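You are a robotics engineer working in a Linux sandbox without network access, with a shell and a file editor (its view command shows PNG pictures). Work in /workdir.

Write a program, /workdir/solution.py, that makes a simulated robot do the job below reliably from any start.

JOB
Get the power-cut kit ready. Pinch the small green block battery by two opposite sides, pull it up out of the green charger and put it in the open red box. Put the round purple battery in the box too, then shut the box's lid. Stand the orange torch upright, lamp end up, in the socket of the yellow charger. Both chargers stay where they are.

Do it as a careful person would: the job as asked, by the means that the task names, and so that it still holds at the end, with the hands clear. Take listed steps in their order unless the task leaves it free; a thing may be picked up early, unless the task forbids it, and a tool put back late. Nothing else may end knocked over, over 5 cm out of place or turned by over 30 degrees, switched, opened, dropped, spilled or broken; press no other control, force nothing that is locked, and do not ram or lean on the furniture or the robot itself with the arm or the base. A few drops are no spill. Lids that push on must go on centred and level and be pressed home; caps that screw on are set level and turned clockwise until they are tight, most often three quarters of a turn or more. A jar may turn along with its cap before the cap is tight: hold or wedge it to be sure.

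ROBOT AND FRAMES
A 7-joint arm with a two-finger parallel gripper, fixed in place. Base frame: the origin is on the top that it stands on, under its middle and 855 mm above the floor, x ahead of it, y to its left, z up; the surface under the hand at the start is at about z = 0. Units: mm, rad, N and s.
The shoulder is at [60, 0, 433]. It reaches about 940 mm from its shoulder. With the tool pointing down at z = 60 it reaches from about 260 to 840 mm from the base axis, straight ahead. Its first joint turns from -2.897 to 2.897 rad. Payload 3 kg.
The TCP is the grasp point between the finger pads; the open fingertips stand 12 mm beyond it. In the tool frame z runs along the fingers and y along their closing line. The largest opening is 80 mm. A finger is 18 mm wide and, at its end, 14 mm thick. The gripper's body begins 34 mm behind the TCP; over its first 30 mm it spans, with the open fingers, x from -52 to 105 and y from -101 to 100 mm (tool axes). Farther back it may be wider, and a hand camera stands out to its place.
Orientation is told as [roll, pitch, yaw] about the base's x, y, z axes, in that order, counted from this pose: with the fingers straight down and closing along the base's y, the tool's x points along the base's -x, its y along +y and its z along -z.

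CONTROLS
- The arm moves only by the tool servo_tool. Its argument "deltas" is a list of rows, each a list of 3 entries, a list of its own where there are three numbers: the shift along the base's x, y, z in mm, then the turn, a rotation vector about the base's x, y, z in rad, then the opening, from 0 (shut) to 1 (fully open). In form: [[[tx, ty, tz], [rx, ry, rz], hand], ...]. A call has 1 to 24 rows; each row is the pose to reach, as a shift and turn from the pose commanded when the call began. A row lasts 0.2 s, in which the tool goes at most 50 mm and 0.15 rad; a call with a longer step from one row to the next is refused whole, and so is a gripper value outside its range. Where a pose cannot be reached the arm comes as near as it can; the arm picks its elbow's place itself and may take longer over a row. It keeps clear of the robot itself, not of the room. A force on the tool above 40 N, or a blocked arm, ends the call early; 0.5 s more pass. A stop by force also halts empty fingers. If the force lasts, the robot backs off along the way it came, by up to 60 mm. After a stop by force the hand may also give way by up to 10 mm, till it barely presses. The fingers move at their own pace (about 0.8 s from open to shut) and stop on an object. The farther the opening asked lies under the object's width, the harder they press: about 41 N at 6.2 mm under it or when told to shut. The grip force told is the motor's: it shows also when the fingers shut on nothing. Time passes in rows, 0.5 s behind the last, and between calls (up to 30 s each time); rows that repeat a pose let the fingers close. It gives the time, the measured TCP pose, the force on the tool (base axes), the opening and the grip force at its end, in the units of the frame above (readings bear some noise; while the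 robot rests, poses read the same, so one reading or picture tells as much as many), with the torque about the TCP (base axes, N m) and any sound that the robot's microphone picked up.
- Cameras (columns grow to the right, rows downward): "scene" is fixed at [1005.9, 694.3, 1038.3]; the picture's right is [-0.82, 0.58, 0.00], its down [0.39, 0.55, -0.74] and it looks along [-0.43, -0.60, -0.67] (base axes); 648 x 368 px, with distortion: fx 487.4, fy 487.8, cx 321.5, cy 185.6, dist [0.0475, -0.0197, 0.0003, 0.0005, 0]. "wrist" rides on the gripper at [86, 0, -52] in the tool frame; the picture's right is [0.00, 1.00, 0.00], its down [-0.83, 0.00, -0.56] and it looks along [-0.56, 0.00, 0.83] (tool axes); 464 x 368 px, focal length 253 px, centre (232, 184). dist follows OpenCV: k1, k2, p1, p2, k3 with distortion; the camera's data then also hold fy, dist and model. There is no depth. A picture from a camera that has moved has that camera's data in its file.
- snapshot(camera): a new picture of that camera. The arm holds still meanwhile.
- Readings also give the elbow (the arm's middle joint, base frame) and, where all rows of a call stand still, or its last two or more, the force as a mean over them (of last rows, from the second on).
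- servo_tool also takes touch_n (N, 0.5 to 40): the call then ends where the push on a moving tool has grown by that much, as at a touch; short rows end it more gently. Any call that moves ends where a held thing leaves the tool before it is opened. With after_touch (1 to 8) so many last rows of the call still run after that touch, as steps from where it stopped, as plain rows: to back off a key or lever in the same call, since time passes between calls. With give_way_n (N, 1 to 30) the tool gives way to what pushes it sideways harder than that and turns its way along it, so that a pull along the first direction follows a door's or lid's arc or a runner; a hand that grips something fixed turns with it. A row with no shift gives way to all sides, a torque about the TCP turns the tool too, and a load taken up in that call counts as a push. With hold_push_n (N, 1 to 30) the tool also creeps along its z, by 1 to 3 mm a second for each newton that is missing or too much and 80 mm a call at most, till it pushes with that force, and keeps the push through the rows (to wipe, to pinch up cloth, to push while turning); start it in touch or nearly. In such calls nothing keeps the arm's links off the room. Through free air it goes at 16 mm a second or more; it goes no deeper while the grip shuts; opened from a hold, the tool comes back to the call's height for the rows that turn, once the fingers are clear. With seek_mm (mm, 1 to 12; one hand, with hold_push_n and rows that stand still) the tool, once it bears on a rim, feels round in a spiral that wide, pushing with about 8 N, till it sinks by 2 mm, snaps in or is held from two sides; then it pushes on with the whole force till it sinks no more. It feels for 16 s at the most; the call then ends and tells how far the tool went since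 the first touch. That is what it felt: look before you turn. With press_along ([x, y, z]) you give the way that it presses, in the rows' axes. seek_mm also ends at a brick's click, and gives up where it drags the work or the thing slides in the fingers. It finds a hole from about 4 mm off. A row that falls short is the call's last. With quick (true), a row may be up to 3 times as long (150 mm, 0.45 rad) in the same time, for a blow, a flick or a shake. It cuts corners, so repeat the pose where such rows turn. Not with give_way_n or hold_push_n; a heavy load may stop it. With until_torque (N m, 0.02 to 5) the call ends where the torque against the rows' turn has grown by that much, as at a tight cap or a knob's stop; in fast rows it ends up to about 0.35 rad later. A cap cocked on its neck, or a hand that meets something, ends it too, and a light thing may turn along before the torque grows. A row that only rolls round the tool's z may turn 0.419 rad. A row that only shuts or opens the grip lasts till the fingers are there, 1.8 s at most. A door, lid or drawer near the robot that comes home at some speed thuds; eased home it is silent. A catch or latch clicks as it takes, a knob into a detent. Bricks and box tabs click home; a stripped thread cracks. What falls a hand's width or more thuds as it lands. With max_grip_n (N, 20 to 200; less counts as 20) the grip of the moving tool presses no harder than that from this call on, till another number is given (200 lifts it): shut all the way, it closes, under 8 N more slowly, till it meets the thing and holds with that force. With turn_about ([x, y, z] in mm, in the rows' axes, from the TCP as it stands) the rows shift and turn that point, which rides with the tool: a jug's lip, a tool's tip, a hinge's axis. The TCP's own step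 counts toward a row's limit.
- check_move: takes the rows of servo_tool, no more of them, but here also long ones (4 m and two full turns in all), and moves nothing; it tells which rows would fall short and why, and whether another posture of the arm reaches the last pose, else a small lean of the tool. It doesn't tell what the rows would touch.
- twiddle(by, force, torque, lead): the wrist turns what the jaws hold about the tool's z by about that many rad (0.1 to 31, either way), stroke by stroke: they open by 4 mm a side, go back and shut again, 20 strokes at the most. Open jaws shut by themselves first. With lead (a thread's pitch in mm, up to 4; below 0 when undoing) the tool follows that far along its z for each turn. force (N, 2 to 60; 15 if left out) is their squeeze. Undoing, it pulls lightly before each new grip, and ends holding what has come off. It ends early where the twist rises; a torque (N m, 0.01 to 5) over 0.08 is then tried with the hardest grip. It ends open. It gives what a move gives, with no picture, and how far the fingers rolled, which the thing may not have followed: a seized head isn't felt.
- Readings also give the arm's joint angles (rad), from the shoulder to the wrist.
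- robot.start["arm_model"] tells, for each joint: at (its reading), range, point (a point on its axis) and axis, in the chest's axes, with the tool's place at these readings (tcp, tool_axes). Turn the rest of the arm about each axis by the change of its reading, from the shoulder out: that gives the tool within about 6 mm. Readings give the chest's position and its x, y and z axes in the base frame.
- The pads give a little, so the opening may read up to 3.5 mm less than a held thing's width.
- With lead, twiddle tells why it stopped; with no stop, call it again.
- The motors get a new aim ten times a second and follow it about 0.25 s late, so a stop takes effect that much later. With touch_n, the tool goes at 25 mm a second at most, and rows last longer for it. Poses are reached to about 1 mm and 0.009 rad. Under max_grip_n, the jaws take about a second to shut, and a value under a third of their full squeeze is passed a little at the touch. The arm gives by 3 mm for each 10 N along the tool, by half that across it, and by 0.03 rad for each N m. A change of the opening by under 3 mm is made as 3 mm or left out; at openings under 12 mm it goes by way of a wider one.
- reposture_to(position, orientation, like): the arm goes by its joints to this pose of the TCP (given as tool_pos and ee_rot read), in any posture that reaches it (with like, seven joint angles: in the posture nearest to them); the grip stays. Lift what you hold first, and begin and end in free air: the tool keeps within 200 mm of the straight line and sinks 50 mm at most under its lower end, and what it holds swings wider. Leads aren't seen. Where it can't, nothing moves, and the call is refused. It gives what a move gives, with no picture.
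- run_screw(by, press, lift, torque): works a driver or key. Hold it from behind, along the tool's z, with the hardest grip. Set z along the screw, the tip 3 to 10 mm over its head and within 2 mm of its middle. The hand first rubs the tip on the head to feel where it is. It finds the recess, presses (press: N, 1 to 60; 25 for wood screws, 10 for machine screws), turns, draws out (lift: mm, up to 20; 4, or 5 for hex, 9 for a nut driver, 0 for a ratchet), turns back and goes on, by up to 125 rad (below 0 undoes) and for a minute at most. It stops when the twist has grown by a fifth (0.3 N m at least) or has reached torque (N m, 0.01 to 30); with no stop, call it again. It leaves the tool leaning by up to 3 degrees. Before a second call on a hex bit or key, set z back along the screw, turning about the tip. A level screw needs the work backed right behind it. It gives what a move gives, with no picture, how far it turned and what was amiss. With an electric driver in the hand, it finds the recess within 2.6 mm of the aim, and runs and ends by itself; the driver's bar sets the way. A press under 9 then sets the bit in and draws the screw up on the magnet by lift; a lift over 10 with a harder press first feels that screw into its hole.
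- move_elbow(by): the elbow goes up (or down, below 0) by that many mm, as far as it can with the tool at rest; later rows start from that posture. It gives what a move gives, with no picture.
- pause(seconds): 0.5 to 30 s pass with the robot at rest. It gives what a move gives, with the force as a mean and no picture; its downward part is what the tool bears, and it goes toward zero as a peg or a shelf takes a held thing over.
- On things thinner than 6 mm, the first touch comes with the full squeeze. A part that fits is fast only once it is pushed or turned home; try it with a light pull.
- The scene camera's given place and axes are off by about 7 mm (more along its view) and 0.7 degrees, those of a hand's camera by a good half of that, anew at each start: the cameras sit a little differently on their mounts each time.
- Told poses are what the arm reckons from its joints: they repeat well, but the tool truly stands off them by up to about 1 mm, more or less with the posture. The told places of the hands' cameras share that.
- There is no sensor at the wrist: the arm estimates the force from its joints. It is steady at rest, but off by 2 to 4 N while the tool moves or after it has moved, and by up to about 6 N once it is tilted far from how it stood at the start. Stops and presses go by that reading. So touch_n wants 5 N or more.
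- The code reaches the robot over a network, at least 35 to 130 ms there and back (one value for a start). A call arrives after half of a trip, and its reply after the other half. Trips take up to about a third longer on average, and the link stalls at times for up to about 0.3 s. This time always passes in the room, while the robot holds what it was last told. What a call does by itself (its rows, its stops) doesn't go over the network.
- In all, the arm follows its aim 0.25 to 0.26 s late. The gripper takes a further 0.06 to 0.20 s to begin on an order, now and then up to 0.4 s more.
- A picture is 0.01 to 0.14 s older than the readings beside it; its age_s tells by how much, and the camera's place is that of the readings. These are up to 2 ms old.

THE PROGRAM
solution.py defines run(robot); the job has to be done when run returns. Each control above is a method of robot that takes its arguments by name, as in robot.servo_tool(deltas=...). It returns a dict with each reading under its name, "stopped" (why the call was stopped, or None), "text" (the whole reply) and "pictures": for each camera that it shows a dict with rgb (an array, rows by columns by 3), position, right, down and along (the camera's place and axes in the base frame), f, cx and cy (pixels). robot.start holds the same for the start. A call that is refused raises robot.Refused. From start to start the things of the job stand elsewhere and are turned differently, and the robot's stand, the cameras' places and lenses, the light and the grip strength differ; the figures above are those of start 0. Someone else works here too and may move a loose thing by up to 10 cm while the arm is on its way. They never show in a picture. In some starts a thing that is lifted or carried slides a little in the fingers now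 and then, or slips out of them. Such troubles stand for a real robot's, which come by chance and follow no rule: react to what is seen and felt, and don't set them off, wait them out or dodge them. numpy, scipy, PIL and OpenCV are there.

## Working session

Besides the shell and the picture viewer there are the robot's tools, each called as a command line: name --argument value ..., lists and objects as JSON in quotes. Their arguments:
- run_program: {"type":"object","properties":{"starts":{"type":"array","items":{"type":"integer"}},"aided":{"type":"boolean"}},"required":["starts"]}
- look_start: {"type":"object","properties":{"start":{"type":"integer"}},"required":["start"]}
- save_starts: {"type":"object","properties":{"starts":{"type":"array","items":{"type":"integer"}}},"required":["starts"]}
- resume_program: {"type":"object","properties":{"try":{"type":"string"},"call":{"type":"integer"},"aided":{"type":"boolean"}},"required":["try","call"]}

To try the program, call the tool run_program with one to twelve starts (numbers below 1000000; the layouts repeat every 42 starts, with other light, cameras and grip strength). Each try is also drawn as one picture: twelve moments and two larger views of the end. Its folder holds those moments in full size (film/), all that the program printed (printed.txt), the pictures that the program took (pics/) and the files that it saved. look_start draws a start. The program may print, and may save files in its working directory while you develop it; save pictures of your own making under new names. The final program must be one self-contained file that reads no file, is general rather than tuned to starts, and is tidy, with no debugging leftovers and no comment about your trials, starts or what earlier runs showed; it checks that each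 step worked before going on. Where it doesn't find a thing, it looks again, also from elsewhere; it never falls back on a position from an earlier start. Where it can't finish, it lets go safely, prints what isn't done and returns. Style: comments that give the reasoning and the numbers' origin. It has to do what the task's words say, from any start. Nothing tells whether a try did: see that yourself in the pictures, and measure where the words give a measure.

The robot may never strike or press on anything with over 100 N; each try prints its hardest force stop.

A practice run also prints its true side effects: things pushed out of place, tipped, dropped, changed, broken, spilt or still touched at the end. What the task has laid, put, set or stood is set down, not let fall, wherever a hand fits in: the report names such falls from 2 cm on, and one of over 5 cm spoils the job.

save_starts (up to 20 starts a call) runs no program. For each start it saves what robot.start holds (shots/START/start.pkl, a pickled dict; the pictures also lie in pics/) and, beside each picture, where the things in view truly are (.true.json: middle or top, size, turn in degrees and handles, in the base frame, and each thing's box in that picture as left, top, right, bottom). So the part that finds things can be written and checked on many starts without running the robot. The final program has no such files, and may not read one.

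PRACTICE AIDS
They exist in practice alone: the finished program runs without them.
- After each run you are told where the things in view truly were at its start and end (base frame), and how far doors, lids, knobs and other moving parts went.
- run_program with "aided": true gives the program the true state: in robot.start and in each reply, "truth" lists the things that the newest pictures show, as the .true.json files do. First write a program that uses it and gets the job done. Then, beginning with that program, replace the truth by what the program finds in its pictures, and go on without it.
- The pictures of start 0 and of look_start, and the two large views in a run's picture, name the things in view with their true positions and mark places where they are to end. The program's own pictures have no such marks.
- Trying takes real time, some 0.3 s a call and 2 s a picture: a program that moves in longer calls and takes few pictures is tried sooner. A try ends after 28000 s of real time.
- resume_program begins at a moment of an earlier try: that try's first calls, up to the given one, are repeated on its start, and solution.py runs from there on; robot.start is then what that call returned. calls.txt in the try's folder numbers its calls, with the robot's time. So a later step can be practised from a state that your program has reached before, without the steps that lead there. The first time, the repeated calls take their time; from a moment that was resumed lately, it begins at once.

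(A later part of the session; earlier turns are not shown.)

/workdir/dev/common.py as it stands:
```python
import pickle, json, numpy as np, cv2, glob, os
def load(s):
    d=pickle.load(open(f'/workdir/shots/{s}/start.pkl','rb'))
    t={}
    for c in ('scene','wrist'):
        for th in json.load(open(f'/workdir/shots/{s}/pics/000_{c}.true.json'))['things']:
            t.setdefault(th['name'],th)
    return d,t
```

```bash
cd /workdir && cat src/p3_arm.py
```

```text
# --------------------------------------------------------------------------------------- arm

# From each joint to the next, the last to the TCP, as robot.start["arm_model"] gives them with all
# joints at zero. The joints turn about z and y by turns.
LINKS = np.array([(60, 0, 433), (0, 0, 0), (0, 0, 0), (82.5, 0, 316), (-82.5, 0, 384), (0, 0, 0),
                  (-88, 0, 0), (0, 0, 207)])
# The joints' ranges less 0.1 rad. The elbow also stays 0.3 rad short of its full stretch at 0.47.
JOINTS_LOW = np.array([-2.76, -1.62, -2.76, 0.77, -2.76, -0.47, -3.54])
JOINTS_HIGH = np.array([2.76, 1.62, 2.76, 2.94, 2.76, 3.02, 1.97])
CAMERA = np.array([86.0, 0.0, -52.0])  # in the tool's frame
CAMERA_TILT = 0.594                    # the pitch at which the camera looks straight down
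COMFORT = 25.0                         # room beyond a solid's margin that is kept where it can be


def beads(link, first, last, count):
    """Balls (link, x, y, z, radius) in a row."""
    return [(link, *ball) for ball in np.linspace(first, last, count)]


# Balls that enclose the arm, fitted to its outline in the scene camera. Link 7 is the hand.
ARM_BALLS = np.array(
    beads(2, (0, 0, 150, 64), (0, 0, 250, 64), 3) + beads(3, (0, -55, 0, 60), (0, 55, 0, 60), 4)
    + beads(3, (-60, 0, 60, 62), (-82, 0, 160, 60), 3)
    + beads(4, (0, 20, -200, 57), (0, 80, -130, 42), 3)
    + beads(4, (0, 85, -100, 40), (0, 85, -40, 47), 3) + beads(4, (0, 0, 0, 55), (0, 78, 0, 57), 3)
    + beads(5, (-44, 0, 0, 52), (-88, 0, 0, 50), 2)
    + beads(5, (-88, 0, -38, 50), (-88, 0, 66, 47), 5)
    + beads(7, (0, 0, -122, 46), (0, -62, -126, 31), 3)
    + beads(7, (0, 45, -116, 20), (0, 80, -104, 24), 2)
    + beads(7, (0, -76, -80, 28), (0, 73, -80, 28), 7)
    + beads(7, (0, -83, -54, 20), (0, 81, -54, 20), 10)
    + beads(7, (-41, -9, -53, 14), (-41, 9, -53, 14), 2) + [(7, -33, 0, -78, 26)]
    + beads(7, (92, 0, -60, 23), (40, 0, -105, 19), 3))
# The same for a finger (x, y, z, radius), with y from its pad's face.
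FINGER_BALLS = np.array([(0, 7, 3, 10), (0, 9, -10, 12), (0, 12, -24, 14)], float)
FINGER_SIDE = [(0, -12), (0, 11), (15, 11), (30, -45), (10, -45)]  # its corners (y, z)
GLOBE = lathe((0.5, -0.87), (1, 0), (0.5, 0.87))


def tool_axes(poses):
    return (turn(2, poses[..., 5]) @ turn(1, poses[..., 4]) @ turn(0, poses[..., 3])) * [-1, 1, -1]


def pose_at(position, roll, pitch, yaw):
    """A pose, with the yaw taken within the span that the last joint allows at this bearing."""
    middle = np.arctan2(position[1], position[0] - LINKS[0, 0]) + PI / 4
    return np.array([*position, roll, pitch, middle + wrap(yaw - middle)])


def shifted(pose, shift):
    return pose + np.append(shift, [0, 0, 0])


def effort(change):
    """The length of a move, with a turn counted as on a lever of 300 mm."""
    return np.maximum(np.linalg.norm(change[..., :3], axis=-1),
                      300 * np.linalg.norm(change[..., 3:], axis=-1))


def link_frames(joints):
    """Origins and axes of the seven links and the tool, for an array of postures."""
    origins, frames = [], []
    origin, axes = 0.0, np.broadcast_to(np.eye(3), joints.shape[:-1] + (3, 3))
    for k, link in enumerate(LINKS):
        origin = origin + axes @ link
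        if k < 7:
            axes = axes @ turn(2 - k % 2, joints[..., k])
        origins.append(origin)
        frames.append(axes)
    return np.stack(origins, -2), np.stack(frames, -3)


def ball_centres(balls, joints):
    origins, axes = link_frames(joints)
    links = balls[:, 0].astype(int)
    return origins[..., links, :] + (axes[..., links, :, :] @ balls[:, 1:4, None])[..., 0]


def reach(joints, poses, rounds=2):
    """Postures near the given ones with the tool at the poses, and whether it gets there.
    The controller moves the joints as little as it can, and so does this."""
    wanted = tool_axes(poses)
    for _ in range(rounds):
        origins, axes = link_frames(joints)
        spins = np.stack([axes[..., k, :, 2 - k % 2] for k in range(7)], -2)
        levers = np.cross(spins, origins[..., 7:, :] - origins[..., :7, :]) / 300
        slopes = np.concatenate([levers, spins], -1)
        miss = np.concatenate([(poses[..., :3] - origins[..., 7, :]) / 300,
                               np.cross(axes[..., 7, :, :], wanted, axis=-2).sum(-1) / 2], -1)
        weights = np.linalg.solve(slopes.swapaxes(-1, -2) @ slopes + 1e-4 * np.eye(6),
                                  miss[..., None])
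        joints = joints + np.clip((slopes @ weights)[..., 0], -0.4, 0.4)
    return joints, np.abs(miss).max(-1) < 0.03


def trace(joints, paths, step):
    """The postures that the arm passes on paths of straight legs, and which paths it can keep to."""
    joints = np.broadcast_to(joints, (len(paths), 7))
    postures, kept = [joints], np.ones(len(paths), bool)
    for start, end in zip(paths.swapaxes(0, 1), paths.swapaxes(0, 1)[1:]):
        for poses in np.linspace(start, end, int(effort(end - start).max() / step) + 2)[1:]:
            joints, reached = reach(joints, poses)
            postures.append(joints)
            kept &= reached
    return np.stack(postures, 1), kept


def swivels(joints, poses):
    """Each posture, then four to either side of it with the elbow swung round and the tool still."""
    family = [reach(joints, poses, 4)[0]]
    for side in (-1, 1):
        joints, nudge = family[0], side * np.array([1.0, 0, -1, 0, 0, 0, 0])
        for _ in range(4):
            nudge = 0.35 * nudge / (np.linalg.norm(nudge, axis=-1, keepdims=True) + 1e-9)
            family.append(reach(joints + nudge, poses, 3)[0])
            joints, nudge = family[-1], family[-1] - joints
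    return np.stack(family, 1)


def gaps(solid, centres, radii):
    """How much more than its margin each ball keeps from a solid."""
    beyond = np.abs((centres - solid.centre) @ solid.axes) - solid.half

    def corner(a, b):
        return np.hypot(np.maximum(a, 0), np.maximum(b, 0)) + np.minimum(np.maximum(a, b), 0)

    return (corner(corner(beyond[..., 0], beyond[..., 1]) - solid.radius, beyond[..., 2])
            - radii - solid.margin)


class Setback(Exception):
    """Something did not go as planned, and the step has to take stock and go on from there."""


class NoWay(Setback):
    """The arm cannot get there as things stand. `planners` are those that found no way."""

    def __init__(self, planners):
        super().__init__("the arm finds no free way")
        self.planners = planners

    def strain_among(self, solids):
        """The least strain of any of the ways, if the obstacles were these."""
        return min(planner.strain(*planner.traced, True, solids).min() for planner in self.planners)


class Load:
    """A thing in the hand: the width it was taken at and, in the tool's frame, its axes, its origin
    and the direction `up` that is to be vertical when it is set down."""

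    def __init__(self, name, thing, pose, width):
        self.name, self.stance, self.shape, self.width = name, thing.stance, thing.shape, width
        axes = tool_axes(pose)
        self.axes, self.origin = axes.T @ thing.axes, (thing.origin - pose[:3]) @ axes
        self.origin[1] = 0  # the fingers centre it
        self.up, self.taken = UP @ axes, (self.axes, self.origin)
        self.slack = 26 if name == "torch" else 10  # by which the fingers open to let it go
        # How far it can sink in the fingers, unseen, before it would fall out, and how far it has.
        self.play, self.sunk = {"torch": 32, "block": 20, "cell": 0}[name], 0.0

    def sag(self):
        return max(self.play - self.sunk, 0)

    def thing(self, pose):
        axes = tool_axes(pose)
        return Thing(Stance("held", self.shape, 0, axes @ self.axes, pose[:3] + axes @ self.origin),
                     0, 0, 0)

    def foot(self, pose):
        """The point under the load's middle, at the level of its lowest point."""
        thing = self.thing(pose)
        points = np.vstack(thing.parts() + thing.covers())
        middle = thing.origin if self.stance is TORCH_UP else points.mean(0)
        return np.append(middle[:2], points[:, 2].min())

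    def resting_pose(self, spot, yaw, lean=0.0):
        """The tool's pose at which the load rests on a spot, level or with that much more pitch."""
        x, y, z = self.up * [-1, 1, -1]
        pose = np.array([0, 0, 0, np.arctan2(y, z), np.arctan2(-x, np.hypot(y, z)) + lean, yaw])
        return pose_at(spot - self.foot(pose), *pose[3:])

    def balls(self):
        """Balls round it in the tool's frame, the last where its foot would be if it sank."""
        balls = [(*(self.origin + z * self.axes[:, 2]), radius) for z, radius in self.shape.balls]
        lowest = min(balls, key=lambda ball: self.up @ ball[:3])
        return balls + [(*(lowest[:3] - max(self.sag() - 6, 0) * self.up), lowest[3])]

    def measure(self, view, pose):
        """Fits where the load sits in the fingers."""
        down = -UP @ tool_axes(pose)
        shifts = np.array([down, np.cross([0, 1, 0], down), [0, 1, 0]])

        def hold(values):
            swing = turn(1, values[3]) @ turn(0, values[4])
            self.axes = swing @ self.taken[0]
            self.origin = swing @ self.taken[1] + values[:3] @ shifts
            return self.thing(pose)

        def misfit(values):  # the last value takes up a blur or shade that widens the outline
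            thing = hold(values)
            return 0.3 * (view.misfit(edge, thing.parts(), thing.covers()) - values[5])

        # First roughly: where it covers most of its own colour. The block may be black in the hand's
        # shade, so only the table and the box speak against it.
        own, torch = view.masks[self.shape.colour].astype(int), self.name == "torch"
        votes = own - (1 - own if torch else view.masks["wood"] + view.masks["red"])
        guesses = [np.array([sunk, 0, 0, swing, 0, 0]) for sunk in range(0, self.play + 7, 3)
                   for swing in (np.arange(-4, 5) * 0.1 if torch else [0])]
        best = max(guesses, key=lambda values: votes[view.silhouette(hold(values)) > 0].sum()
                   - 10 * values[0] - 300 * abs(values[3]))
        silhouette = view.silhouette(hold(best))
        blobs = [blob for blob in view.blobs(self.shape.colour) if overlap(blob, silhouette)[1] > 0.5]
        if torch and blobs:
            edge = view.outline(blobs[0])
            best = settle(misfit, best, [5, 1, 0.7, 0.1, 0.015, 0.7], (3, 2, 1, 0.6, 0.4, 0.3, 0.3))
        hold(best)
        self.sunk = best[0]
        if self.stance is TORCH_UP:
            self.up = self.axes[:, 2]


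class Arm:
    """The robot's state as last read, and the moves that change it."""

    def __init__(self, robot):
        self.robot, self.pose, self.load, self.dropped = robot, np.zeros(6), None, None
        self.read(robot.start)
        self.opening = FULL_OPENING

    def read(self, reply):
        angles = self.pose[3:] + wrap(np.array(reply["ee_rot"]) - self.pose[3:])
        self.pose = np.append(reply["tool_pos"], angles)
        self.joints = np.array(reply["joint angles"], float)
        self.width, self.force = reply["gripper_width"], np.array(reply["wrist_force"], float)
        self.reply = reply

    def outline(self, whole):
        """Convex parts that enclose the two fingers, or the whole arm."""
        if whole:
            return [centre + radius * GLOBE for centre, radius
                    in zip(ball_centres(ARM_BALLS, self.joints), ARM_BALLS[:, 4])]
        finger = np.array([(x, y + self.width / 2, z) for x in (-9, 9) for y, z in FINGER_SIDE])
        return [finger * [1, side, 1] @ tool_axes(self.pose).T + self.pose[:3] for side in (-1, 1)]

    def call(self, control, **arguments):
        """Makes a move. Tells whether it ended at a touch that was asked for."""
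        try:
            self.read(control(**arguments))
        except self.robot.Refused as refusal:
            raise Setback(f"a move was refused: {refusal}") from None
        stop = self.reply["stopped"] or ""
        if self.load and ("left the tool" in stop or self.width < self.load.width / 2):
            self.dropped, self.load = self.load, None
            raise Setback(f"the {self.dropped.name} has slipped out of the fingers")
        # A catch that snaps through may take the force past the robot's own limit at one stroke.
        touched = "touch_n" in arguments and "the force on the tool" in stop
        if stop and not touched:
            raise Setback(stop)
        return touched

    def send(self, poses, **guards):
        turns = Rotation.from_matrix(tool_axes(poses) @ tool_axes(self.pose).T).as_rotvec()
        rows = [[(pose[:3] - self.pose[:3]).tolist(), by.tolist(), self.opening / FULL_OPENING]
                for pose, by in zip(poses, turns)]
        return self.call(self.robot.servo_tool, deltas=rows, **guards)

    def swivel(self, posture):
        self.call(self.robot.reposture_to, position=self.pose[:3].tolist(),
                  orientation=wrap(self.pose[3:]).tolist(), like=posture.tolist())

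    def go(self, target, stride=None, **guards):
        """Straight to a pose by `stride` mm a row, easing in and out; slower with a load, so that
        it falls nearly straight if it slips. Tells whether it ended at a touch."""
        stride = stride or (18 if self.load else 36)
        for left in range(int(effort(target - self.pose) / stride / 21) + 1, 0, -1):
            change = (target - self.pose) / left
            count = min(int(effort(change) / stride) + 3, 24)
            speeds = np.minimum(np.minimum(np.arange(count), np.arange(count)[::-1]) + 1, 3)
            if self.send(self.pose + np.outer(np.cumsum(speeds) / speeds.sum(), change), **guards):
                return True
        return False

    def feel(self, target, force=7.0):
        """Slowly toward a pose until something is touched. The force reading wanders by up to 4 N,
        so 7 N is about the least that tells a touch."""
        return self.go(target, 4, touch_n=force)

    def set_fingers(self, opening):
        self.opening = float(np.clip(opening, 0, FULL_OPENING))
        if self.opening:
            self.load = None
        self.send(np.array([self.pose] * 2))


class Planner:
    """Chooses among ways to do something, and finds a free route to where that way begins.

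    A way is a short path of poses that is laid out to fit the hand to its `target`. On it the
    fingers and the load may touch the solids named in `touching`, and the hand may use up `daring`
    of the margin round the low, light things that come to no harm if it brushes them."""

    def __init__(self, arm, solids, ways, costs, opening, target=None, touching=(), daring=0.0):
        self.arm, self.solids, self.ways, self.costs = arm, solids, np.array(ways), np.array(costs)
        self.opening, self.target, self.touching, self.daring = opening, target, touching, daring
        loose = [(7, x, side * (opening / 2 + y), z, radius)
                 for side in (-1, 1) for x, y, z, radius in FINGER_BALLS]
        loose += [(7, *ball) for ball in arm.load.balls()] if arm.load else []
        self.balls = np.vstack([ARM_BALLS, loose])
        self.random, self.traced = np.random.default_rng(0), None

    def room(self, postures, working, solids):
        """For each named obstacle nearby, its least gap to the arm in each posture."""
        centres, present = (ball_centres(self.balls, joints) for joints in (postures, self.arm.joints))
        low, high = centres.min((0, 1)), centres.max((0, 1))
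        sweep = self.balls[:, 4] + np.linalg.norm(high - low, axis=1) / 2
        least = {}
        for solid in solids:
            near = gaps(solid, (low + high) / 2, sweep) < COMFORT
            if working and solid.name in self.touching:
                near[len(ARM_BALLS):] = False
            if working and solid.name == self.target:
                near &= self.balls[:, 0] < 7
            if near.any():
                gap = gaps(solid, centres[..., near, :], self.balls[near, 4])
                if solid.name in ("box", "green", "yellow", "block", "cell"):
                    gap += self.daring * (self.balls[near, 0] == 7)
                if not working:  # what is already too close only must not come closer still
                    gap += np.maximum(2 - gaps(solid, present[near], self.balls[near, 4]), 0)
                least[solid.name] = np.minimum(least.get(solid.name, np.inf), gap.min(-1))
        return least

    def strain(self, postures, kept, working, solids=None):
        """For each row of postures a cost for tight places and for joints near their limits, which
        is infinite where the arm cannot go."""
        def squeeze(share):
            tight = np.maximum(1 - share, 0) ** 2
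            return np.where(share.min(1) >= 0, tight.max(1) + tight.mean(1), np.inf)

        leeway = np.minimum(postures - np.minimum(JOINTS_LOW, self.arm.joints - 0.02),
                            np.maximum(JOINTS_HIGH, self.arm.joints + 0.02) - postures).min(-1)
        costs = np.where(kept, squeeze(leeway / 0.3), np.inf)
        able = np.isfinite(costs)
        if able.any():
            for name, gap in self.room(postures[able], working, solids or self.solids).items():
                costs[able] += squeeze(gap / COMFORT) * (0.5 if name in ("table", "box") else 2)
        return costs

    def routes(self, start, goal, spread):
        """Paths of three legs to a goal: straight, up and over, and by random detours."""
        routes = [[start, start, goal, goal], [start, goal, goal, goal]]
        for lift in (0, 25, 50, 90, 140, 200):
            level = max(start[2], goal[2]) + lift
            first, last = (shifted(pose, (level - pose[2]) * UP) for pose in (start, goal))
            routes += [[start, first, last, goal], [start, first, goal, goal],
                       [start, start, last, goal], [start, last, goal, goal]]
        while len(routes) < 80:
            vias = []
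            for share, twist in np.sort(self.random.uniform(-0.4, 1.4, (2, 2)).clip(0, 1), 0):
                via = start + (goal - start) * np.repeat([share, twist], 3)
                offset = spread * self.random.normal(size=3)
                via[:3] += offset[0], offset[1], abs(offset[2]) * self.random.choice([-0.4, 0.3, 1])
                vias.append(via)
            routes.append([start, *vias, goal])
        return np.array(routes)

    def route(self, start, joints, way, posture, spread):
        """The best free route to a way, as poses (6 numbers) to go to and postures (7) to swivel
        to, and the posture at its end; or None. If a posture is wanted there, the rest of the route
        is traced backward from it, and the elbow swivels after the first leg to join the two."""
        routes = self.routes(start, way[0], spread)
        head, kept = trace(joints, routes[:, :2], 24)
        if posture is None:
            tail, rest_kept = trace(head[:, -1], routes[:, 1:], 24)
            bridge = head[:, :0]
        else:
            tail, rest_kept = trace(posture, routes[:, :0:-1], 24)
            tail = tail[:, ::-1]
            bridge, joined = reach(np.linspace(head[:, -1], tail[:, 0], 9, axis=1)[:, 1:],
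                                   routes[:, 1:2], 4)
            kept &= joined.all(1) & (np.abs(np.diff(bridge, axis=1)).max((1, 2)) < 0.4)
        cost = self.strain(np.concatenate([head, bridge, tail], 1), kept & rest_kept, False)
        cost += self.strain(*trace(tail[:, -1], np.tile(way, (len(routes), 1, 1)), 12), True)
        legs = effort(np.diff(routes, axis=1))
        cost += (legs + 40 * (legs > 0)).sum(1) / 500
        if self.arm.load:  # carried low, so that it does not fall far if it slips
            cost += (legs * (routes[:, 1:, 2] + routes[:, :-1, 2]) / 2).sum(1) / 12000
        best = cost.argmin()
        if np.isinf(cost[best]):
            return None
        # A swivel goes straight in the joints, so the tool stays in place only over short steps.
        steps, last = [routes[best, 1]] if legs[best, 0] else [], head[best, -1]
        for k, posture in enumerate(bridge[best]):
            if k == 7 or np.abs(bridge[best, k + 1] - last).max() > 0.5:
                steps.append(posture)
                last = posture
        return steps + list(routes[best, 2:][legs[best, 1:] > 0]), tail[best, -1]

    def choose(self, start, joints, ways, costs, spreads):
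        """The best way that the arm can get to from a pose and follow, as its cost, its index, the
        route there and the posture at the route's end; or None."""
        straight = np.stack([np.tile(start, (len(ways), 1)), ways[:, 0]], 1)
        postures = swivels(trace(joints, straight, 40)[0][:, -1], ways[:, 0])
        ways = np.concatenate([ways[:, :1], ways], 1)
        traced = trace(postures.reshape(-1, 7), ways.repeat(9, 0), 15)
        self.traced = self.traced or traced
        costs = (self.strain(*traced, True).reshape(-1, 9) + [0, 0.3, 0.4, 0.5, 0.6, 0.3, 0.4, 0.5, 0.6]
                 + (costs + effort(ways[:, 0] - start) / 1000)[:, None])
        # Where one way has no route, those with the hand turned alike seldom have one.
        order, ranks = [], costs.min(1)
        while len(order) < 6 and np.isfinite(ranks.min()):
            order.append(ranks.argmin())
            ranks[np.abs(ways[:, 0, 3:] - ways[order[-1], 0, 3:]).max(1) < 0.3] += 2
            ranks[order[-1]] = np.inf
        for spread, k in itertools.product(spreads, order):
            for swivel in np.argsort(costs[k])[:2]:
                found = np.isfinite(costs[k, swivel]) and self.route(
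                    start, joints, ways[k], postures[k, swivel] if swivel else None, spread)
                if found:
                    return costs[k, swivel], k, *found
        return None

    def plan(self):
        """The best way's cost, its index and the route there, or None. If there is a free way but
        no direct route, the arm goes by way of a roomy place higher up."""
        arm = self.arm
        direct = self.choose(arm.pose, arm.joints, self.ways, self.costs, (60, 130))
        if direct:
            return direct[:3]
        for _ in range(4 if np.isfinite(self.strain(*self.traced, True).min()) else 0):
            hubs = shifted(arm.pose, [0, 0, 110]) + self.random.normal(size=(40, 1, 6)) * [
                90, 90, 50, 0, 0.2, 0.8]
            first = self.choose(arm.pose, arm.joints, hubs, np.zeros(len(hubs)), (60,))
            second = first and self.choose(hubs[first[1], 0], first[3], self.ways, self.costs, (90,))
            if second:
                return second[0] + 2, second[1], first[2] + second[2]
        return None
```

```bash
cd /workdir && cat src/p2_vision.py; cat dev/fall.sh
```

```text
# ---------------------------------------------------------------------------------- pictures

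def colour_masks(rgb):
    """Masks by hue (degrees), saturation and value. The wood has hue 24..30 and saturation under
    0.8. Orange and yellow both redden in shade, so the line between them goes with the value."""
    hsv = cv2.cvtColor(cv2.GaussianBlur(rgb.astype(np.float32) / 255, (0, 0), 0.7),
                       cv2.COLOR_RGB2HSV)
    hue, sat, val = (hsv[..., 0] + 120) % 360 - 120, hsv[..., 1], hsv[..., 2]
    below_yellow = hue < 14 + 17 * val
    masks = {
        "red": (hue > -9) & (hue < 9.5) & (sat > 0.42) & (val > 0.03),
        "orange": (hue > 8) & below_yellow & (sat > 0.79) & (val > 0.2)
                  & ((hue < 22) | (val > 0.6)),
        "yellow": ~below_yellow & (hue < 58) & (val > 0.22)
                  & ((sat > 0.9) | ((hue > 35) & (sat > 0.6))),
        "purple": (hue > -85) & (hue < -9) & (sat > 0.28) & (val > 0.04),
        "green": (hue > 70) & (hue < 150) & (sat > 0.25) & (val > 0.035),
        "silver": (sat < 0.36) & (val > 0.12),
        "black": (sat < 0.36) | (val < 0.12),
        "wood": (hue > 19) & (hue < 36) & (sat > 0.45) & (sat < 0.79) & (val > 0.12),
    }
    # The torch's shaded foot reads as red: a warm patch that is mostly orange is all orange.
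    warm = masks["red"] | masks["orange"]
    count, labels = cv2.connectedComponents(warm.astype(np.uint8))
    orange = np.bincount(labels[masks["orange"]], minlength=count) > np.bincount(labels.ravel()) / 2
    masks["orange"] |= orange[labels]
    masks["red"] &= ~orange[labels]
    speck = np.ones((3, 3), np.uint8)
    return {name: cv2.morphologyEx(mask.astype(np.uint8), cv2.MORPH_OPEN, speck)
            for name, mask in masks.items()}


class View:
    """A picture and its camera. `mount` is the camera's error on its mount: a shift and a rotation
    vector in the camera's own axes, shared by all pictures of that camera."""

    def __init__(self, picture, mount, doubt):
        self.mount, self.doubt = mount, doubt
        self.focal = np.array([picture["f"], picture.get("fy", picture["f"])])
        self.centre = np.array([picture["cx"], picture["cy"]]) - 0.5  # to pixel indices
        self.rgb = np.ascontiguousarray(picture["rgb"])
        if "dist" in picture:
            lens = np.array([[self.focal[0], 0, self.centre[0]],
                             [0, self.focal[1], self.centre[1]], [0, 0, 1]])
            self.rgb = cv2.undistort(self.rgb, lens, np.asarray(picture["dist"], float))
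        self.size = np.array(self.rgb.shape[1::-1])
        self.told_place = np.asarray(picture["position"], float)
        self.told_axes = np.array([picture["right"], picture["down"], picture["along"]], float).T
        self.masks = colour_masks(self.rgb)
        self.open = np.ones(self.rgb.shape[:2], np.uint8)  # where nothing of the robot is in front

    def hide(self, parts):
        """Leaves out of account what these convex parts cover."""
        self.open &= 1 - self.paint(parts)
        self.masks = {colour: mask & self.open for colour, mask in self.masks.items()}

    def frame(self):
        return (self.told_place + self.told_axes @ self.mount[:3],
                self.told_axes @ cv2.Rodrigues(self.mount[3:])[0])

    def project(self, points):
        place, axes = self.frame()
        seen = (np.asarray(points, float) - place) @ axes
        return self.centre + self.focal * seen[..., :2] / np.maximum(seen[..., 2:], 10)

    def on_level(self, pixel, z):
        """Where a pixel's ray meets the level z, or None if it does not point down."""
        place, axes = self.frame()
        ray = axes @ np.append((np.asarray(pixel) - self.centre) / self.focal, 1)
        return place + ray * (z - place[2]) / ray[2] if ray[2] < -0.1 else None

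    def shows(self, pixels, border=3):
        return ((pixels >= border) & (pixels < self.size - 1 - border)).all(-1)

    def blobs(self, colour, without=()):
        """The patches of a colour outside the parts `without`, largest first. A gap of a few
        pixels, as a highlight makes, does not split a patch."""
        gap = np.ones((5, 5), np.uint8)
        mask = self.masks[colour] & (1 - cv2.dilate(self.paint(without), gap))
        count, labels = cv2.connectedComponents(cv2.dilate(mask, gap))
        areas = np.bincount(labels[mask > 0], minlength=count)
        return [((labels == k) & (mask > 0)).astype(np.uint8)
                for k in np.argsort(-areas)[:25] if areas[k] >= 20]

    def outline(self, blob, most=160):
        """Points of a blob's outer edge, each moved along its normal to where the colour is half
        way from inside to outside, which is good to a fraction of a pixel."""
        blob = cv2.morphologyEx(blob, cv2.MORPH_CLOSE, np.ones((3, 3), np.uint8))
        edge = np.vstack(cv2.findContours(blob, cv2.RETR_EXTERNAL, cv2.CHAIN_APPROX_NONE)[0])[:, 0]
        clear = cv2.erode(self.open, np.ones((7, 7), np.uint8))[edge[:, 1], edge[:, 0]] > 0
        edge = edge[self.shows(edge) & clear]
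        edge = edge[::len(edge) // most + 1]
        soft = cv2.GaussianBlur(blob.astype(np.float32), (0, 0), 1.5)
        x, y = edge.T
        out = np.stack([soft[y, x - 1] - soft[y, x + 1], soft[y - 1, x] - soft[y + 1, x]], 1)
        out /= np.linalg.norm(out, axis=1, keepdims=True) + 1e-9
        across = edge[:, None] + out[:, None] * np.linspace(-2, 3, 11)[:, None]
        colours = np.stack([map_coordinates(self.rgb[..., k], [across[..., 1], across[..., 0]],
                                            float, order=1, mode="nearest") for k in range(3)], -1)
        step = colours[:, :1] - colours[:, -1:]
        inside = ((colours - colours[:, -1:]) * step).sum(-1) / ((step ** 2).sum(-1) + 1)
        return edge + out * (-2.25 + 0.5 * np.clip(inside, 0, 1).sum(1))[:, None]

    def hull(self, points):
        """The outline of a convex part, cut off at 10 mm before the camera."""
        place, axes = self.frame()
        depth = (points - place) @ axes[:, 2] - 10
        if depth.max() <= 0:
            return np.array([(-9e3, 0), (-8e3, 0), (-8e3, 1e3)])
        if depth.min() < 0:
            front, back = depth > 0, depth <= 0
            share = (depth[front, None] / (depth[front, None] - depth[back]))[..., None]
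            cuts = (1 - share) * points[front, None] + share * points[back]
            points = np.vstack([points[front], *cuts])
        pixels = self.project(points)
        return pixels[cv2.convexHull(pixels.astype(np.float32), returnPoints=False)[:, 0]]

    def distance(self, pixels, parts):
        """Signed distance in px from pixels to the silhouette of convex parts, below 0 inside."""
        nearest = np.full(len(pixels), 1e3)
        for part in parts:
            hull = self.hull(part)
            side = np.roll(hull, -1, 0) - hull
            out = side[:, ::-1] * [1, -1] / (np.linalg.norm(side, axis=1, keepdims=True) + 1e-9)
            nearest = np.minimum(nearest, (pixels @ out.T - (hull * out).sum(1)).max(1))
        return nearest

    def paint(self, parts):
        mask = np.zeros(self.rgb.shape[:2], np.uint8)
        for part in parts:
            corners = np.clip(self.hull(part), -2e4, 2e4)
            cv2.fillConvexPoly(mask, np.round(corners * 8).astype(np.int32), 1, shift=3)
        return mask

    def hiding(self, parts, covers):
        """Those covers that lie before the coloured part."""
        place = self.frame()[0]
        return [cover for cover in covers if np.linalg.norm(cover.mean(0) - place)
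                < np.linalg.norm(parts[0].mean(0) - place)]

    def misfit(self, edge, parts, covers):
        """How far outline points lie off what shows of the coloured parts, in px."""
        return np.maximum(self.distance(edge, parts),
                          -self.distance(edge, self.hiding(parts, covers)))

    def silhouette(self, thing):
        parts = thing.parts()
        return self.paint(parts) & self.open & (1 - self.paint(self.hiding(parts, thing.covers())))

    def belies(self, thing):
        """Whether the picture shows that a thing is not at its place: the table shows there or,
        seen from close by, its colour goes on beyond its outline."""
        silhouette, colour = self.silhouette(thing), thing.shape.colour
        far = max(np.linalg.norm(thing.place + 20 * UP - self.told_place), 60)
        slack = (thing.doubt + self.doubt) * self.focal[0] / far + 1
        core = cv2.distanceTransform(silhouette, cv2.DIST_L2, 3) > slack
        # A highlight on the thing, or the floor of its socket, may have the wood's colour.
        own = cv2.dilate(filled_in(self.masks[colour] & silhouette), np.ones((7, 7), np.uint8))
        wrong = np.count_nonzero(self.masks["wood"][core] > own[core])
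        if far < 300 and colour != "green":
            beyond = cv2.distanceTransform(1 - silhouette, cv2.DIST_L2, 3) > 2 * slack
            wrong += sum(np.count_nonzero(blob[beyond]) for blob in self.blobs(colour)
                         if blob[core].any())
        return wrong > 0.06 * np.count_nonzero(core) + 12

    def lamps(self, name, charger):
        """Pixels of a charger's two lamps, which burn out to white in a green glow, or None."""
        expected = self.project(charger.at(LAMPS[name]))
        spacing = np.linalg.norm(expected[1] - expected[0])
        if spacing < 8 or not self.shows(expected, spacing).all():
            return None
        corner = np.maximum(expected.mean(0) - 2 * spacing, 0).astype(int)
        patch = self.rgb[corner[1]:, corner[0]:][:int(4 * spacing), :int(4 * spacing)].astype(float)
        white = np.clip(patch.min(2) - 90, 0, 90) * (patch[..., 1] >= patch[..., 0] - 5)
        count, labels = cv2.connectedComponents((white > 0).astype(np.uint8))
        if count < 2:
            return None
        mass = np.bincount(labels.ravel(), white.ravel())
        rows, columns = np.nonzero((mass > 0.4 * mass.max())[labels])
        weight, pixels = white[rows, columns], np.c_[columns, rows] + corner
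        side = (pixels - np.average(pixels, 0, weight)) @ (expected[1] - expected[0]) > 0
        if side.all() or not side.any():
            return None
        seen = np.array([np.average(pixels[half], 0, weight[half]) for half in (~side, side)])
        whole = np.linalg.norm(seen[1] - seen[0] - expected[1] + expected[0]) < 0.15 * spacing
        return seen if whole else None


def settle(misfit, guess, spread, scales=(8, 5, 3, 2, 1.4, 1, 0.8, 0.8)):
    """Robust least squares about a guess with the given spread. The scale of what still counts as
    an inlier shrinks from round to round; points inside a silhouette, which shade and things in
    front produce, are given up sooner than points outside."""
    guess, spread = np.asarray(guess, float), np.asarray(spread, float)
    change = np.zeros(len(guess))
    for scale in scales:
        values = guess + change * spread
        off = misfit(values)
        slopes = np.stack([misfit(values + step) - off for step in np.diag(spread) / 200], 1) * 200
        weights = 1 / (1 + (off / np.where(off > 0, 1.5 * scale, scale)) ** 2)
        change -= np.linalg.solve((slopes.T * weights) @ slopes + np.eye(len(guess)),
                                  (slopes.T * weights) @ off + change)
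    return guess + change * spread


def filled_in(mask):
    """A mask with its gaps and bays filled."""
    if not mask.any():
        return mask
    return cv2.fillConvexPoly(mask.copy(), cv2.convexHull(cv2.findNonZero(mask)), 1)


def overlap(blob, silhouette):
    """Shares of the blob that the silhouette explains, and of the silhouette that it fills."""
    common = np.count_nonzero(blob & silhouette)
    return common / np.count_nonzero(blob), common / max(np.count_nonzero(silhouette), 1)


def judge(view, blob, edge, thing):
    """How well a thing fits a blob, up to 1 and 0 for a poor fit, and the share of it that shows."""
    parts, covers, silhouette = thing.parts(), thing.covers(), view.silhouette(thing)
    explained, filled = overlap(blob, silhouette)[0], overlap(filled_in(blob), silhouette)[1]
    if explained < 0.8 or filled < 0.5 or len(edge) < 8:
        return 0.0, 0.0
    # An outline point counts as on the edge within 1.5 px, and 0.7 mm more for the shape's error.
    slack = 1.5 + 0.7 * view.focal[0] / np.linalg.norm(thing.place + 20 * UP - view.told_place)
    on_edge = np.mean(np.abs(view.misfit(edge, parts, covers)) < slack)
    score = explained * filled ** 0.5 * on_edge * (on_edge > 0.45)
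    # Only the silver or black end tells which way a round thing lies.
    end = (view.paint(covers) & view.open) > silhouette
    if end.any():
        score *= 0.6 + 0.4 * min(1.0, 2 * view.masks[thing.shape.trim][end].mean())
        score *= np.clip(2.2 - 3 * (view.masks["wood"] | view.masks["red"])[end].mean(), 0, 1)
    whole = np.vstack(parts + covers)
    area = cv2.contourArea(view.hull(whole).astype(np.float32)) + 1
    return score, filled * min(np.count_nonzero(view.paint([whole]) & view.open) / area, 1.0)


def fit(view, blob, guess, floor_at):
    """(score, share that shows, thing) for a thing fitted to a blob from a guess."""
    def misfit(values):
        thing = Thing(guess.stance, *values, floor)
        return view.misfit(edge, thing.parts(), thing.covers())

    edge, floor, values = view.outline(blob), None, [guess.x, guess.y, guess.yaw]
    for _ in range(2):
        if floor != floor_at(values[:2]):
            floor = floor_at(values[:2])
            values = settle(misfit, values, [20, 20, 0.4])
    thing = Thing(guess.stance, *values[:2], values[2] if guess.stance.turns else 0.0, floor)
    score, share = judge(view, blob, edge, thing)
    # The camera's own doubt, a pixel's size at the thing, and more for what is hidden or cut off.
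    pixel = np.linalg.norm(thing.place - view.told_place) / view.focal[0]
    thing.doubt = view.doubt + pixel + 30 * max(0.0, 0.75 - share)
    return score, share, thing


def guesses(view, blob, stance, possible):
    """(overlap, thing) for each yaw of a stance, set so that its silhouette centres on the blob."""
    level = np.vstack(Thing(stance, 0, 0, 0).parts())[:, 2].mean()
    spot = view.on_level(np.argwhere(blob).mean(0)[::-1], level)
    if spot is None:
        return
    for yaw in np.arange(max(stance.turns, 1)) * 2 * PI / max(stance.turns, 1):
        if stance.shape is BLOCK:
            yaw /= 2  # half a turn leaves it the same
        thing = Thing(stance, *spot[:2], yaw)
        if not possible(thing):
            continue
        for _ in range(2):
            moments = cv2.moments(view.silhouette(thing), True)
            if not 0.5 < moments["m00"] / np.count_nonzero(blob) < 4:
                return
            drawn = view.on_level(np.array([moments["m10"], moments["m01"]]) / moments["m00"], level)
            if drawn is None:
                return
            thing = Thing(stance, *(thing.place + spot - drawn)[:2], yaw)
        yield np.prod(overlap(blob, view.silhouette(thing))), thing


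def find(view, stances, known, possible, floor_at, without=()):
    """The best fit in a picture of a thing in any of its stances at a possible place, or None.

    A glimpse confirms a thing at its known place, a new place takes half of it in view, and a new
    stance most of it. A blob that its known place accounts for is not taken for anything else."""
    usual = known.stance if known else stances[0]
    best, best_score = None, 0.0
    for blob in view.blobs(usual.shape.colour, without):
        explained = overlap(blob, view.silhouette(known))[0] if known else 0.0
        if explained > 0.5:
            score, share, thing = fit(view, blob, known, floor_at)
            if score > 0.75 and share > (0.2 if known.doubt < LOST else 0.45):
                return thing
            if (1.1 * score > best_score and share > 0.2 and known.doubt < LOST
                    and np.linalg.norm(thing.place - known.place) < thing.doubt + known.doubt):
                best, best_score = thing, 1.1 * score
            if explained > 0.9 and known.doubt < 15:
                continue
        tries = sorted((guess for stance in stances for guess in guesses(view, blob, stance, possible)),
                       key=lambda guess: -guess[0] - 0.1 * (guess[1].stance is usual))
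        for guess in [guess for match, guess in tries[:6] if match > 0.25]:
            score, share, thing = fit(view, blob, guess, floor_at)
            score *= share > 0.45 if thing.stance is usual else 0.9 * (share > 0.7)
            if score > best_score and possible(thing):
                best, best_score = thing, score
    return best
export OMP_NUM_THREADS=1 OPENBLAS_NUM_THREADS=1
(python ${1:-fake.py} $(seq 0 20) > f1.txt 2>&1 &  python ${1:-fake.py} $(seq 21 41) > f2.txt 2>&1; wait); cat f1.txt f2.txt | cut -c1-${W:-170}
```

```bash
cd /workdir && cat dev/hooks.py && cat dev/ed.py && cat dev/fake.py | head -230
```

```text
# ======================= dev hooks (never in the final file) =======================
import pickle, time, traceback, builtins
_F = []
def print(*a, **k):
    t = ' '.join(map(str, a)); _F.append(t)
    if not t.startswith('  '): builtins.print(t)
_LOG = []
_TRUTH = {}
_T0 = time.process_time()
def _truth(reply):
    for t in reply.get('truth', []) or []:
        r = np.radians
        n = t['name']
        new = None
        if n == 'charged spare battery': new = ('block', (*t['centre'], r(t['yaw']) + PI, t.get('tilt')))
        if n == 'battery charger':
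            c = np.array(t['centre'], float); y = r(t['yaw']) + PI
            c = c - 17 * heading(y + PI / 2); new = ('green', (*c, y, 0))
        if n == 'torch charger cradle': new = ('yellow', (*t['top'], r(t['yaw']) + PI, 0))
        if n == 'orange torch': new = ('torch', (*t['centre'], 0, t.get('tilt')))
        if n == 'torch battery': new = ('cell', (*t['centre'], r(t['yaw']) + PI / 2, t.get('tilt')))
        if n == 'lunch box': new = ('box', (*t['centre'], r(t['yaw']), t.get('tilt')))
        if new:
            old = _TRUTH.get(new[0])
            if old and np.hypot(old[0] - new[1][0], old[1] - new[1][1]) > 3:
                print(f'      TRUE {new[0]} now {np.round(new[1][:3])} tilt {new[1][4]} (was {np.round(old[:3])})')
            _TRUTH[new[0]] = new[1]
class _Spy:
    def __init__(s, r):
        s.r = r; s.start = r.start; s.Refused = r.Refused; s.n = 0; _truth(r.start); _LOG.append(('start', r.start))
    def reposture_to(s, **k): return s.servo_tool(f='reposture_to', **k)
    def servo_tool(s, f='servo_tool', **k):
        rep = getattr(s.r, f)(**k); s.n += 1; _LOG.append(('servo', {a: b for a, b in rep.items() if a != 'text'}, k))
        extra = {a: b for a, b in rep.items() if ('lean' in a or a == 'heard' or 'press of' in a)}
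        print(f"   [{s.n}]{'S' * (f[0] == 'r')} t{rep['clock']:.0f} {np.round(rep['tool_pos']).astype(int)} {np.round(rep['ee_rot'],2)} q{np.round(rep['joint angles'],1)} w{rep['gripper_width']} F{np.round(rep['wrist_force'])}", (rep['stopped'] or '')[-45:], extra or '')
        return rep
    def snapshot(s, **k):
        rep = s.r.snapshot(**k); s.n += 1; _LOG.append(('snap', rep, k)); _truth(rep); return rep
    def __getattr__(s, a):
        return getattr(s.r, a)
def _err(name, t):
    if name not in _TRUTH: return f'{name}({t.x:.0f},{t.y:.0f},{np.degrees(t.yaw):.0f}) d{t.doubt:.0f} {t.stance.name}'
    T = _TRUTH[name]; c = t.origin + (86 * t.axes[:, 2] if name == 'torch' else 0)
    return f'{name}({c[0]-T[0]:.1f},{c[1]-T[1]:.1f},{np.degrees(wrap(t.yaw-T[3])):.0f}) d{t.doubt:.0f}' + ('' if t.stance is STANCES[name][0] else ' ' + t.stance.name)
_upd = World.update
def _update(s, view, held=None):
    seen = _upd(s, view, held)
    cam = 'wrist' if view.mount is s.mounts['wrist'] else 'scene'
    if _LOG[-1][0] == 'snap': _LOG[-1][1]['cal'] = (view.mount.copy(), view.doubt, dict(_TRUTH)); _LOG[-1][1]['open'] = np.packbits(view.open)
    print(f'   [{s.robot.n}] {cam}:', '; '.join(_err(n, t) for n, t in seen.items()))
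    if cam == 'wrist' and any(x[0] is view for x in s.sightings):
        print('        cal', np.round(view.mount[:3], 1), np.round(np.degrees(view.mount[3:]), 2), [(x[1][0], x[3] is not None) for x in s.sightings if x[0] is view], '; '.join(_err(n, s.things[n]) for n in CHARGERS if n in s.things))
    return seen
World.update = _update
_ml = Load.measure
def _measure(load, view, pose):
    _ml(load, view, pose); r = load.sunk; t = load.thing(pose)
    _LOG[-1][1]['load'] = (load.name, load.taken, load.stance is TORCH_UP, pose.copy(), view.mount.copy())
    c = t.origin + 86 * t.axes[:, 2] * (load.name == 'torch')
    print(f'        load sunk {r:.1f} axis', np.round(t.axes[:, 2], 3), 'centre', np.round(c, 1), 'true', _TRUTH.get(load.name))
    return r
Load.measure = _measure
_bel = View.belies
def _belies(v, t):
    r = _bel(v, t)
    if r: print('        BELIES', t.shape.colour, np.round(t.place))
    return r
View.belies = _belies
_run = run
def run(robot):
    try:
        _run(_Spy(robot))
    except Exception:
        print(traceback.format_exc())
    print('cpu', round(time.process_time() - _T0))
    open('trace.txt', 'w').write('\n'.join(_F))
    pickle.dump(_LOG, open('log.pkl', 'wb'))
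def sub(path, old, new, count=1):
    path='/workdir/'+path
    s=open(path).read(); assert old in s,(path,old[:70]); open(path,'w').write(s.replace(old,new,count))
"""Geometry-only stand-in for the robot: tests the planner and job logic on all layouts."""
import sys,time,io,contextlib
import prog as P
from prog import *
from common import load
r=np.radians
class FView:
    def __init__(s,cam,pose,mount,doubt): s.cam,s.pose,s.mount,s.doubt=cam,pose,mount,doubt
class Fake:
    class Refused(Exception): pass
    def __init__(s,start,seed=None,verbose=False):
        d,t=load(start);s.verbose=verbose
        g=t['charged spare battery'];y=t['torch charger cradle'];T=t['orange torch'];D=t['torch battery'];B=t['lunch box']
        yaw=r(g['yaw'])+PI
        s.T={'green':Thing(STANCES['green'][0],*g['centre'][:2],yaw,doubt=0),'yellow':Thing(STANCES['yellow'][0],*y['top'][:2],yaw,doubt=0),
          'torch':Thing(TORCH_UP,*T['centre'][:2],0,doubt=0),'cell':Thing(STANCES['cell'][0],*D['centre'][:2],r(D['yaw'])+PI/2,doubt=0),
          'box':Thing(STANCES['box'][0],*B['centre'][:2],r(B['yaw']),doubt=0),'block':Thing(BLOCK_UP,*g['centre'][:2],yaw,13,doubt=0)}
        s.room=Thing(ROOM,*g['centre'][:2],yaw,doubt=0)
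        s.q=np.array(d['joint angles'],float);s.pose=np.r_[d['tool_pos'],d['ee_rot']];s.w=80.;s.held=None;s.t=0;s.n=0;s.pics=0
        s.hits=set();s.rng=np.random.default_rng(seed);s.events=[]
        s.start=s.reply()
    def free(s,name,th):
        p=local(th.place,s.room.x,s.room.y,s.room.yaw)[:2]
        m=90 if name=='box' else 35
        if (p<TABLE_LOW+m).any() or (p>TABLE_HIGH-m).any(): return False
        pts=np.vstack(th.parts()+th.covers()+[th.at([[0,0,20]])])
        sol=[x for n,o in s.T.items() if n!=name for x in o.solids()]+s.room.solids()+STAND[1:]
        if min((gaps(x,pts,0)+x.margin).min() for x in sol)<6: return False
        for n,o in s.T.items():
            if n!=name:
                if min((gaps(x,np.vstack(o.parts()+o.covers()),0)+x.margin).min() for x in th.solids())<6: return False
        inbox=lambda b,p:(np.abs(local(p,b.x,b.y,b.yaw)[:2])<[105,69]).all()
        if name=='box': return not any(inbox(th,o.place) for n,o in s.T.items() if n!='box')
        return not inbox(s.T['box'],th.place)
    def shove(s,name,dist=100,stance=None,around=None,turn_by=0.5):
        o=s.T.get(name)
        for _ in range(300):
            p=(o.place if around is None else around)+heading(s.rng.uniform(0,7))*s.rng.uniform(.3,1)*dist
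            st=stance or o.stance
            th=Thing(st,*p[:2],((o.yaw if o else 0)+s.rng.uniform(-turn_by,turn_by))*bool(st.turns),doubt=0)
            if s.free(name,th): s.T[name]=th;s.events.append(f'{name}->{st.name} {np.round(p[:2])} {np.degrees(th.yaw):.0f}');return True
    def reply(s,**k):
        return dict(tool_pos=s.pose[:3].copy(),ee_rot=wrap(s.pose[3:]),gripper_width=s.w,wrist_force=[0,0,0],clock=s.t,**{'joint angles':s.q.copy(),'stopped':None,**k})
    def snapshot(s,camera): s.pics+=1;s.n+=1;return s.reply()
    def check(s):
        o,a=link_frames(s.q);L=ARM_BALLS[:,0].astype(int);c=o[L]+(a[L]@ARM_BALLS[:,1:4,None])[...,0]
        for x in [x for t in s.T.values() for x in t.solids()]+s.room.solids()+STAND:
            g=gaps(x,c,ARM_BALLS[:,4])+x.margin
            if g.min()<-3 and s.n>1: s.hits.add((x.name,int(L[g.argmin()]),s.n))
        if (s.q<JOINTS_LOW-.1).any() or (s.q>JOINTS_HIGH+.1).any(): s.hits.add(('limit',s.n))
    def floor(s,name,p):
        b=s.T['box'];y=s.T['yellow']
        if name=='torch' and np.linalg.norm(p[:2]-y.place[:2])<4: return 13.
        return 4.5 if (np.abs(local(p,b.x,b.y,b.yaw)[:2])<[105,69]).all() else 0.
    def on_row(s): return None
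    def reposture_to(s,position,orientation,like):
        s.n+=1;q1=reach(np.array(like),s.pose,4)[0];s.t+=.7+np.abs(q1-s.q).max()/.55;s.sw=getattr(s,'sw',0)+1
        for q in np.linspace(s.q,q1,7):
            s.q=q;s.check();s.dev=max(getattr(s,'dev',0),np.linalg.norm(link_frames(q)[0][7]-s.pose[:3]))
        if s.verbose: print('   swivel',np.round(s.q,1))
        return s.reply()
    def servo_tool(s,deltas,touch_n=None):
        assert 1<=len(deltas)<=24;s.n+=1;s.t+=.7
        p0=s.pose.copy();R0=tool_axes(p0);k={}
        for sh,rv,h in deltas:
            R=Rotation.from_rotvec(rv).as_matrix()@R0
            e=Rotation.from_matrix(R*[-1,1,-1]).as_euler('xyz');new=np.r_[p0[:3]+sh,s.pose[3:]+wrap(e-s.pose[3:])]
            assert np.linalg.norm(new[:3]-s.pose[:3])<=50 and Rotation.from_matrix(R@tool_axes(s.pose).T).magnitude()<=.15 and 0<=h<=1
            stop=False
            if s.held:
                th=s.held.thing(new);pen=s.floor(s.held.name,th.origin)-s.held.foot(new)[2]
                if pen>0 and touch_n: new[2]+=pen;stop=True
                elif pen>1: s.hits.add(('load in floor',s.n))
            b=s.T['box'];lp=local(new[:3],b.x,b.y,b.yaw)
            if s.w<5 and abs(lp[0])<105 and b.stance.name!='down' and 20<lp[1]<60 and 150<lp[2]<190 and local(s.pose[:3],b.x,b.y,b.yaw)[1]>lp[1]:
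                s.T['box']=Thing(STANCES['box'][1],b.x,b.y,b.yaw,doubt=0)
            if touch_n and b.stance.name=='down' and abs(lp[0])<60 and abs(lp[1])<69 and lp[2]<87: new[2]=87;stop=True;k['heard']='click';s.shut=True
            if not s.held and abs(s.w-50)<1 and 25<lp[2]<40 and abs(lp[0])<130 and abs(lp[1])<90 and (np.abs(local(s.pose[:3],b.x,b.y,b.yaw)[:2])<[92.5,56.5]).all():
                d=turn(2,b.yaw)@np.r_[np.sign(lp[:2])*np.maximum(np.abs(lp[:2])-[92,56],0),0]
                for n in('box','block','cell'):
                    o=s.T.get(n)
                    if o and (n=='box' or o.floor==4.5): s.T[n]=Thing(o.stance,*(o.place+d)[:2],o.yaw,o.floor,0)
                s.drag=getattr(s,'drag',0)+d
            q,ok=trace(s.q,np.array([[s.pose,new]]),30);s.q=q[0,-1];s.pose=new;s.t+=.2
            if not ok.all(): s.hits.add(('unreached',s.n))
            s.check()
            if stop: k['stopped']='the force on the tool changed by as much as was asked';break
            ev=s.on_row()
            if ev: k['stopped']=ev;break
        h=deltas[-1][2]*80
        if s.held and h>s.w:
            th=s.held.thing(s.pose);ac=th.axes@s.held.stance.axes[0];st=s.held.stance
            if s.held.name=='torch' and th.axes[2,2]>.97: st=TORCH_UP
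            c=th.origin-placed(st.shift,0,0,np.arctan2(ac[1],ac[0]))
            s.T[s.held.name]=Thing(st,*c[:2],np.arctan2(ac[1],ac[0])*bool(st.turns),s.floor(s.held.name,th.origin),doubt=0);s.held=None
        if not s.held:
            s.w=h
            if h==0:
                for n in('block','cell','torch'):
                    th=s.T.get(n)
                    for g,gy,al in [(g,y,a) for g in (th.stance.grips if th else ()) for y in g.yaws for a in g.alongs]:
                        if np.linalg.norm(th.at(al*heading(gy))[:2]-s.pose[:2])<5 and s.pose[2]<th.floor+g.top and abs(wrap(th.yaw+gy-s.pose[5]))<.14:
                            s.held=Load(n,th,s.pose,g.width);s.w=g.width;del s.T[n];break
        if s.verbose: print('  ',s.n,np.round(s.pose[:3]),np.round(s.pose[3:],2),np.round(s.q,1),s.w,k)
        return s.reply(**k)
def take(w,camera,reply=None):
    if reply is None: w.robot.snapshot(camera)
    return FView(camera,w.robot.pose.copy(),w.mounts[camera],w.doubts[camera])
def search(w,view,name,known):
    th=w.robot.T.get(name)
    if th is None or (name=='block' and th.floor==13): return None
    if name in('block','cell') and th.floor==4.5 and w.robot.T['box'].stance.name=='down': return None
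    if view.cam=='wrist':
        c=(np.vstack(th.parts()).mean(0)+45*UP*(name=='torch' and th.stance is TORCH_UP)-view.pose[:3])@tool_axes(view.pose)-CAMERA;c=turn(1,CAMERA_TILT)@c
        if c[2]<10 or abs(c[0])>.75*c[2] or abs(c[1])>.9*c[2]: return None
    return Thing(th.stance,th.x,th.y,th.yaw,th.floor,view.doubt+1)
def calw(w,view,seen):
    for n in CHARGERS:
        if n in seen: w.sightings.append((view,n,0,0))
    w.doubts['wrist']=max(1.5,10-2*len(w.sightings))
def cals(w,view,seen): w.doubts['scene']=8. if w.doubts['wrist']<7 else 28.
def ml(load,view,pose):
    h=FAKE[0].held
    if h:
        load.axes,load.origin=h.axes,h.origin
        if load.stance is TORCH_UP: load.up=load.axes[:,2]
    load.sunk=np.linalg.norm(load.origin-load.taken[1])
FAKE=[None];FView.hide=lambda v,p:None
FView.belies=lambda v,t:not any(o.shape.colour==t.shape.colour and np.linalg.norm(o.place-t.place)<t.doubt+20 for o in FAKE[0].T.values()) and v.cam=='scene'
World.take,World.search,World.calibrate_wrist,World.calibrate_scene,Load.measure=take,search,calw,cals,ml
def worst(pl,post):
    c=ball_centres(pl.balls,post);out=[]
    for x in pl.solids:
        g=gaps(x,c,pl.balls[:,4])
        if x.name in pl.touching: g[...,len(ARM_BALLS):]=99
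        if x.name==pl.target: g[...,pl.balls[:,0]==7]=99
        i=np.unravel_index(g.argmin(),g.shape);out.append((g.min(),x.name,np.round(pl.balls[i[-1]]).astype(int).tolist(),i[0]))
    return min(out)
_mr=Job.make_room
def make_room(job,nw):
    for pl in nw.planners if DIAG else ():
        a=pl.arm;post,ok=pl.traced;ways=pl.ways.repeat(9,0)
        room=np.min([g.min(1) for g in pl.room(post,True,pl.solids).values()]+[np.full(len(post),99)],0);lee=np.minimum(post-JOINTS_LOW,JOINTS_HIGH-post).min(1)
        sys.stderr.write(f'from {np.round(a.pose,1)} q {np.round(a.joints,1)} target {pl.target} load {a.load and a.load.name}\n')
        for k in np.argsort(-np.minimum(room,100*lee.min(1))+100*~ok)[:DIAG]:
            w=worst(pl,post[k]);sys.stderr.write(f'   {np.round(ways[k,-1],1)} sw{k%9} ok{ok[k]} lee{lee[k].min():.2f}@{lee[k].argmin()+1} gap {w[0]:.0f} {w[1:3]}\n')
    job.dn=getattr(job,'dn',0)+1
    if DIAG and job.dn>=int(__import__('os').environ.get('DN',1)): raise SystemExit
    _mr(job,nw)
DIAG=int(__import__('os').environ.get('DIAG',0))
Job.make_room=make_room
_sa=Job.set_aside
def sa(job,nw=None): job.robot.events.append('aside:'+job.arm.load.name);_sa(job,nw)
Job.set_aside=sa
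_db=Job.draw_box
def db(job,side): job.robot.events.append(f'draw{np.round(side[:2])}');_db(job,side)
Job.draw_box=db
np.set_printoptions(suppress=True,linewidth=200)
def trial(f,label):
    t0=time.time();out=io.StringIO();FAKE[0]=f
    if f.verbose: P.run(f)
    else:
        with contextlib.redirect_stdout(out): P.run(f)
    L=out.getvalue().strip().split('\n');u=list(dict.fromkeys(L))
    good=all(n in f.T for n in('block','cell','torch')) and f.T['block'].floor==4.5==f.T['cell'].floor and f.T['torch'].floor==13 and getattr(f,'shut',0)
    print(label,'OK ' if good else 'BAD',f'{f.t:.0f}s {f.n}c {f.pics}p sw{getattr(f,"sw",0)} dev{getattr(f,"dev",0):.0f} cpu{time.time()-t0:.0f}',sorted(f.hits,key=str)[:5] or '',f.events or '',' | '.join(x.split(': ',1)[-1].replace('the arm finds no free way','NOWAY').replace('the ','')[-50:] for x in u if x!='Done.'),flush=True)
    return good
if __name__=='__main__':
    ss=[int(a) for a in sys.argv[1:] if a!='v'] or range(42)
    for s in ss:
        try: trial(Fake(s,verbose='v' in sys.argv),s)
        except SystemExit: print('^',s,flush=True)
```

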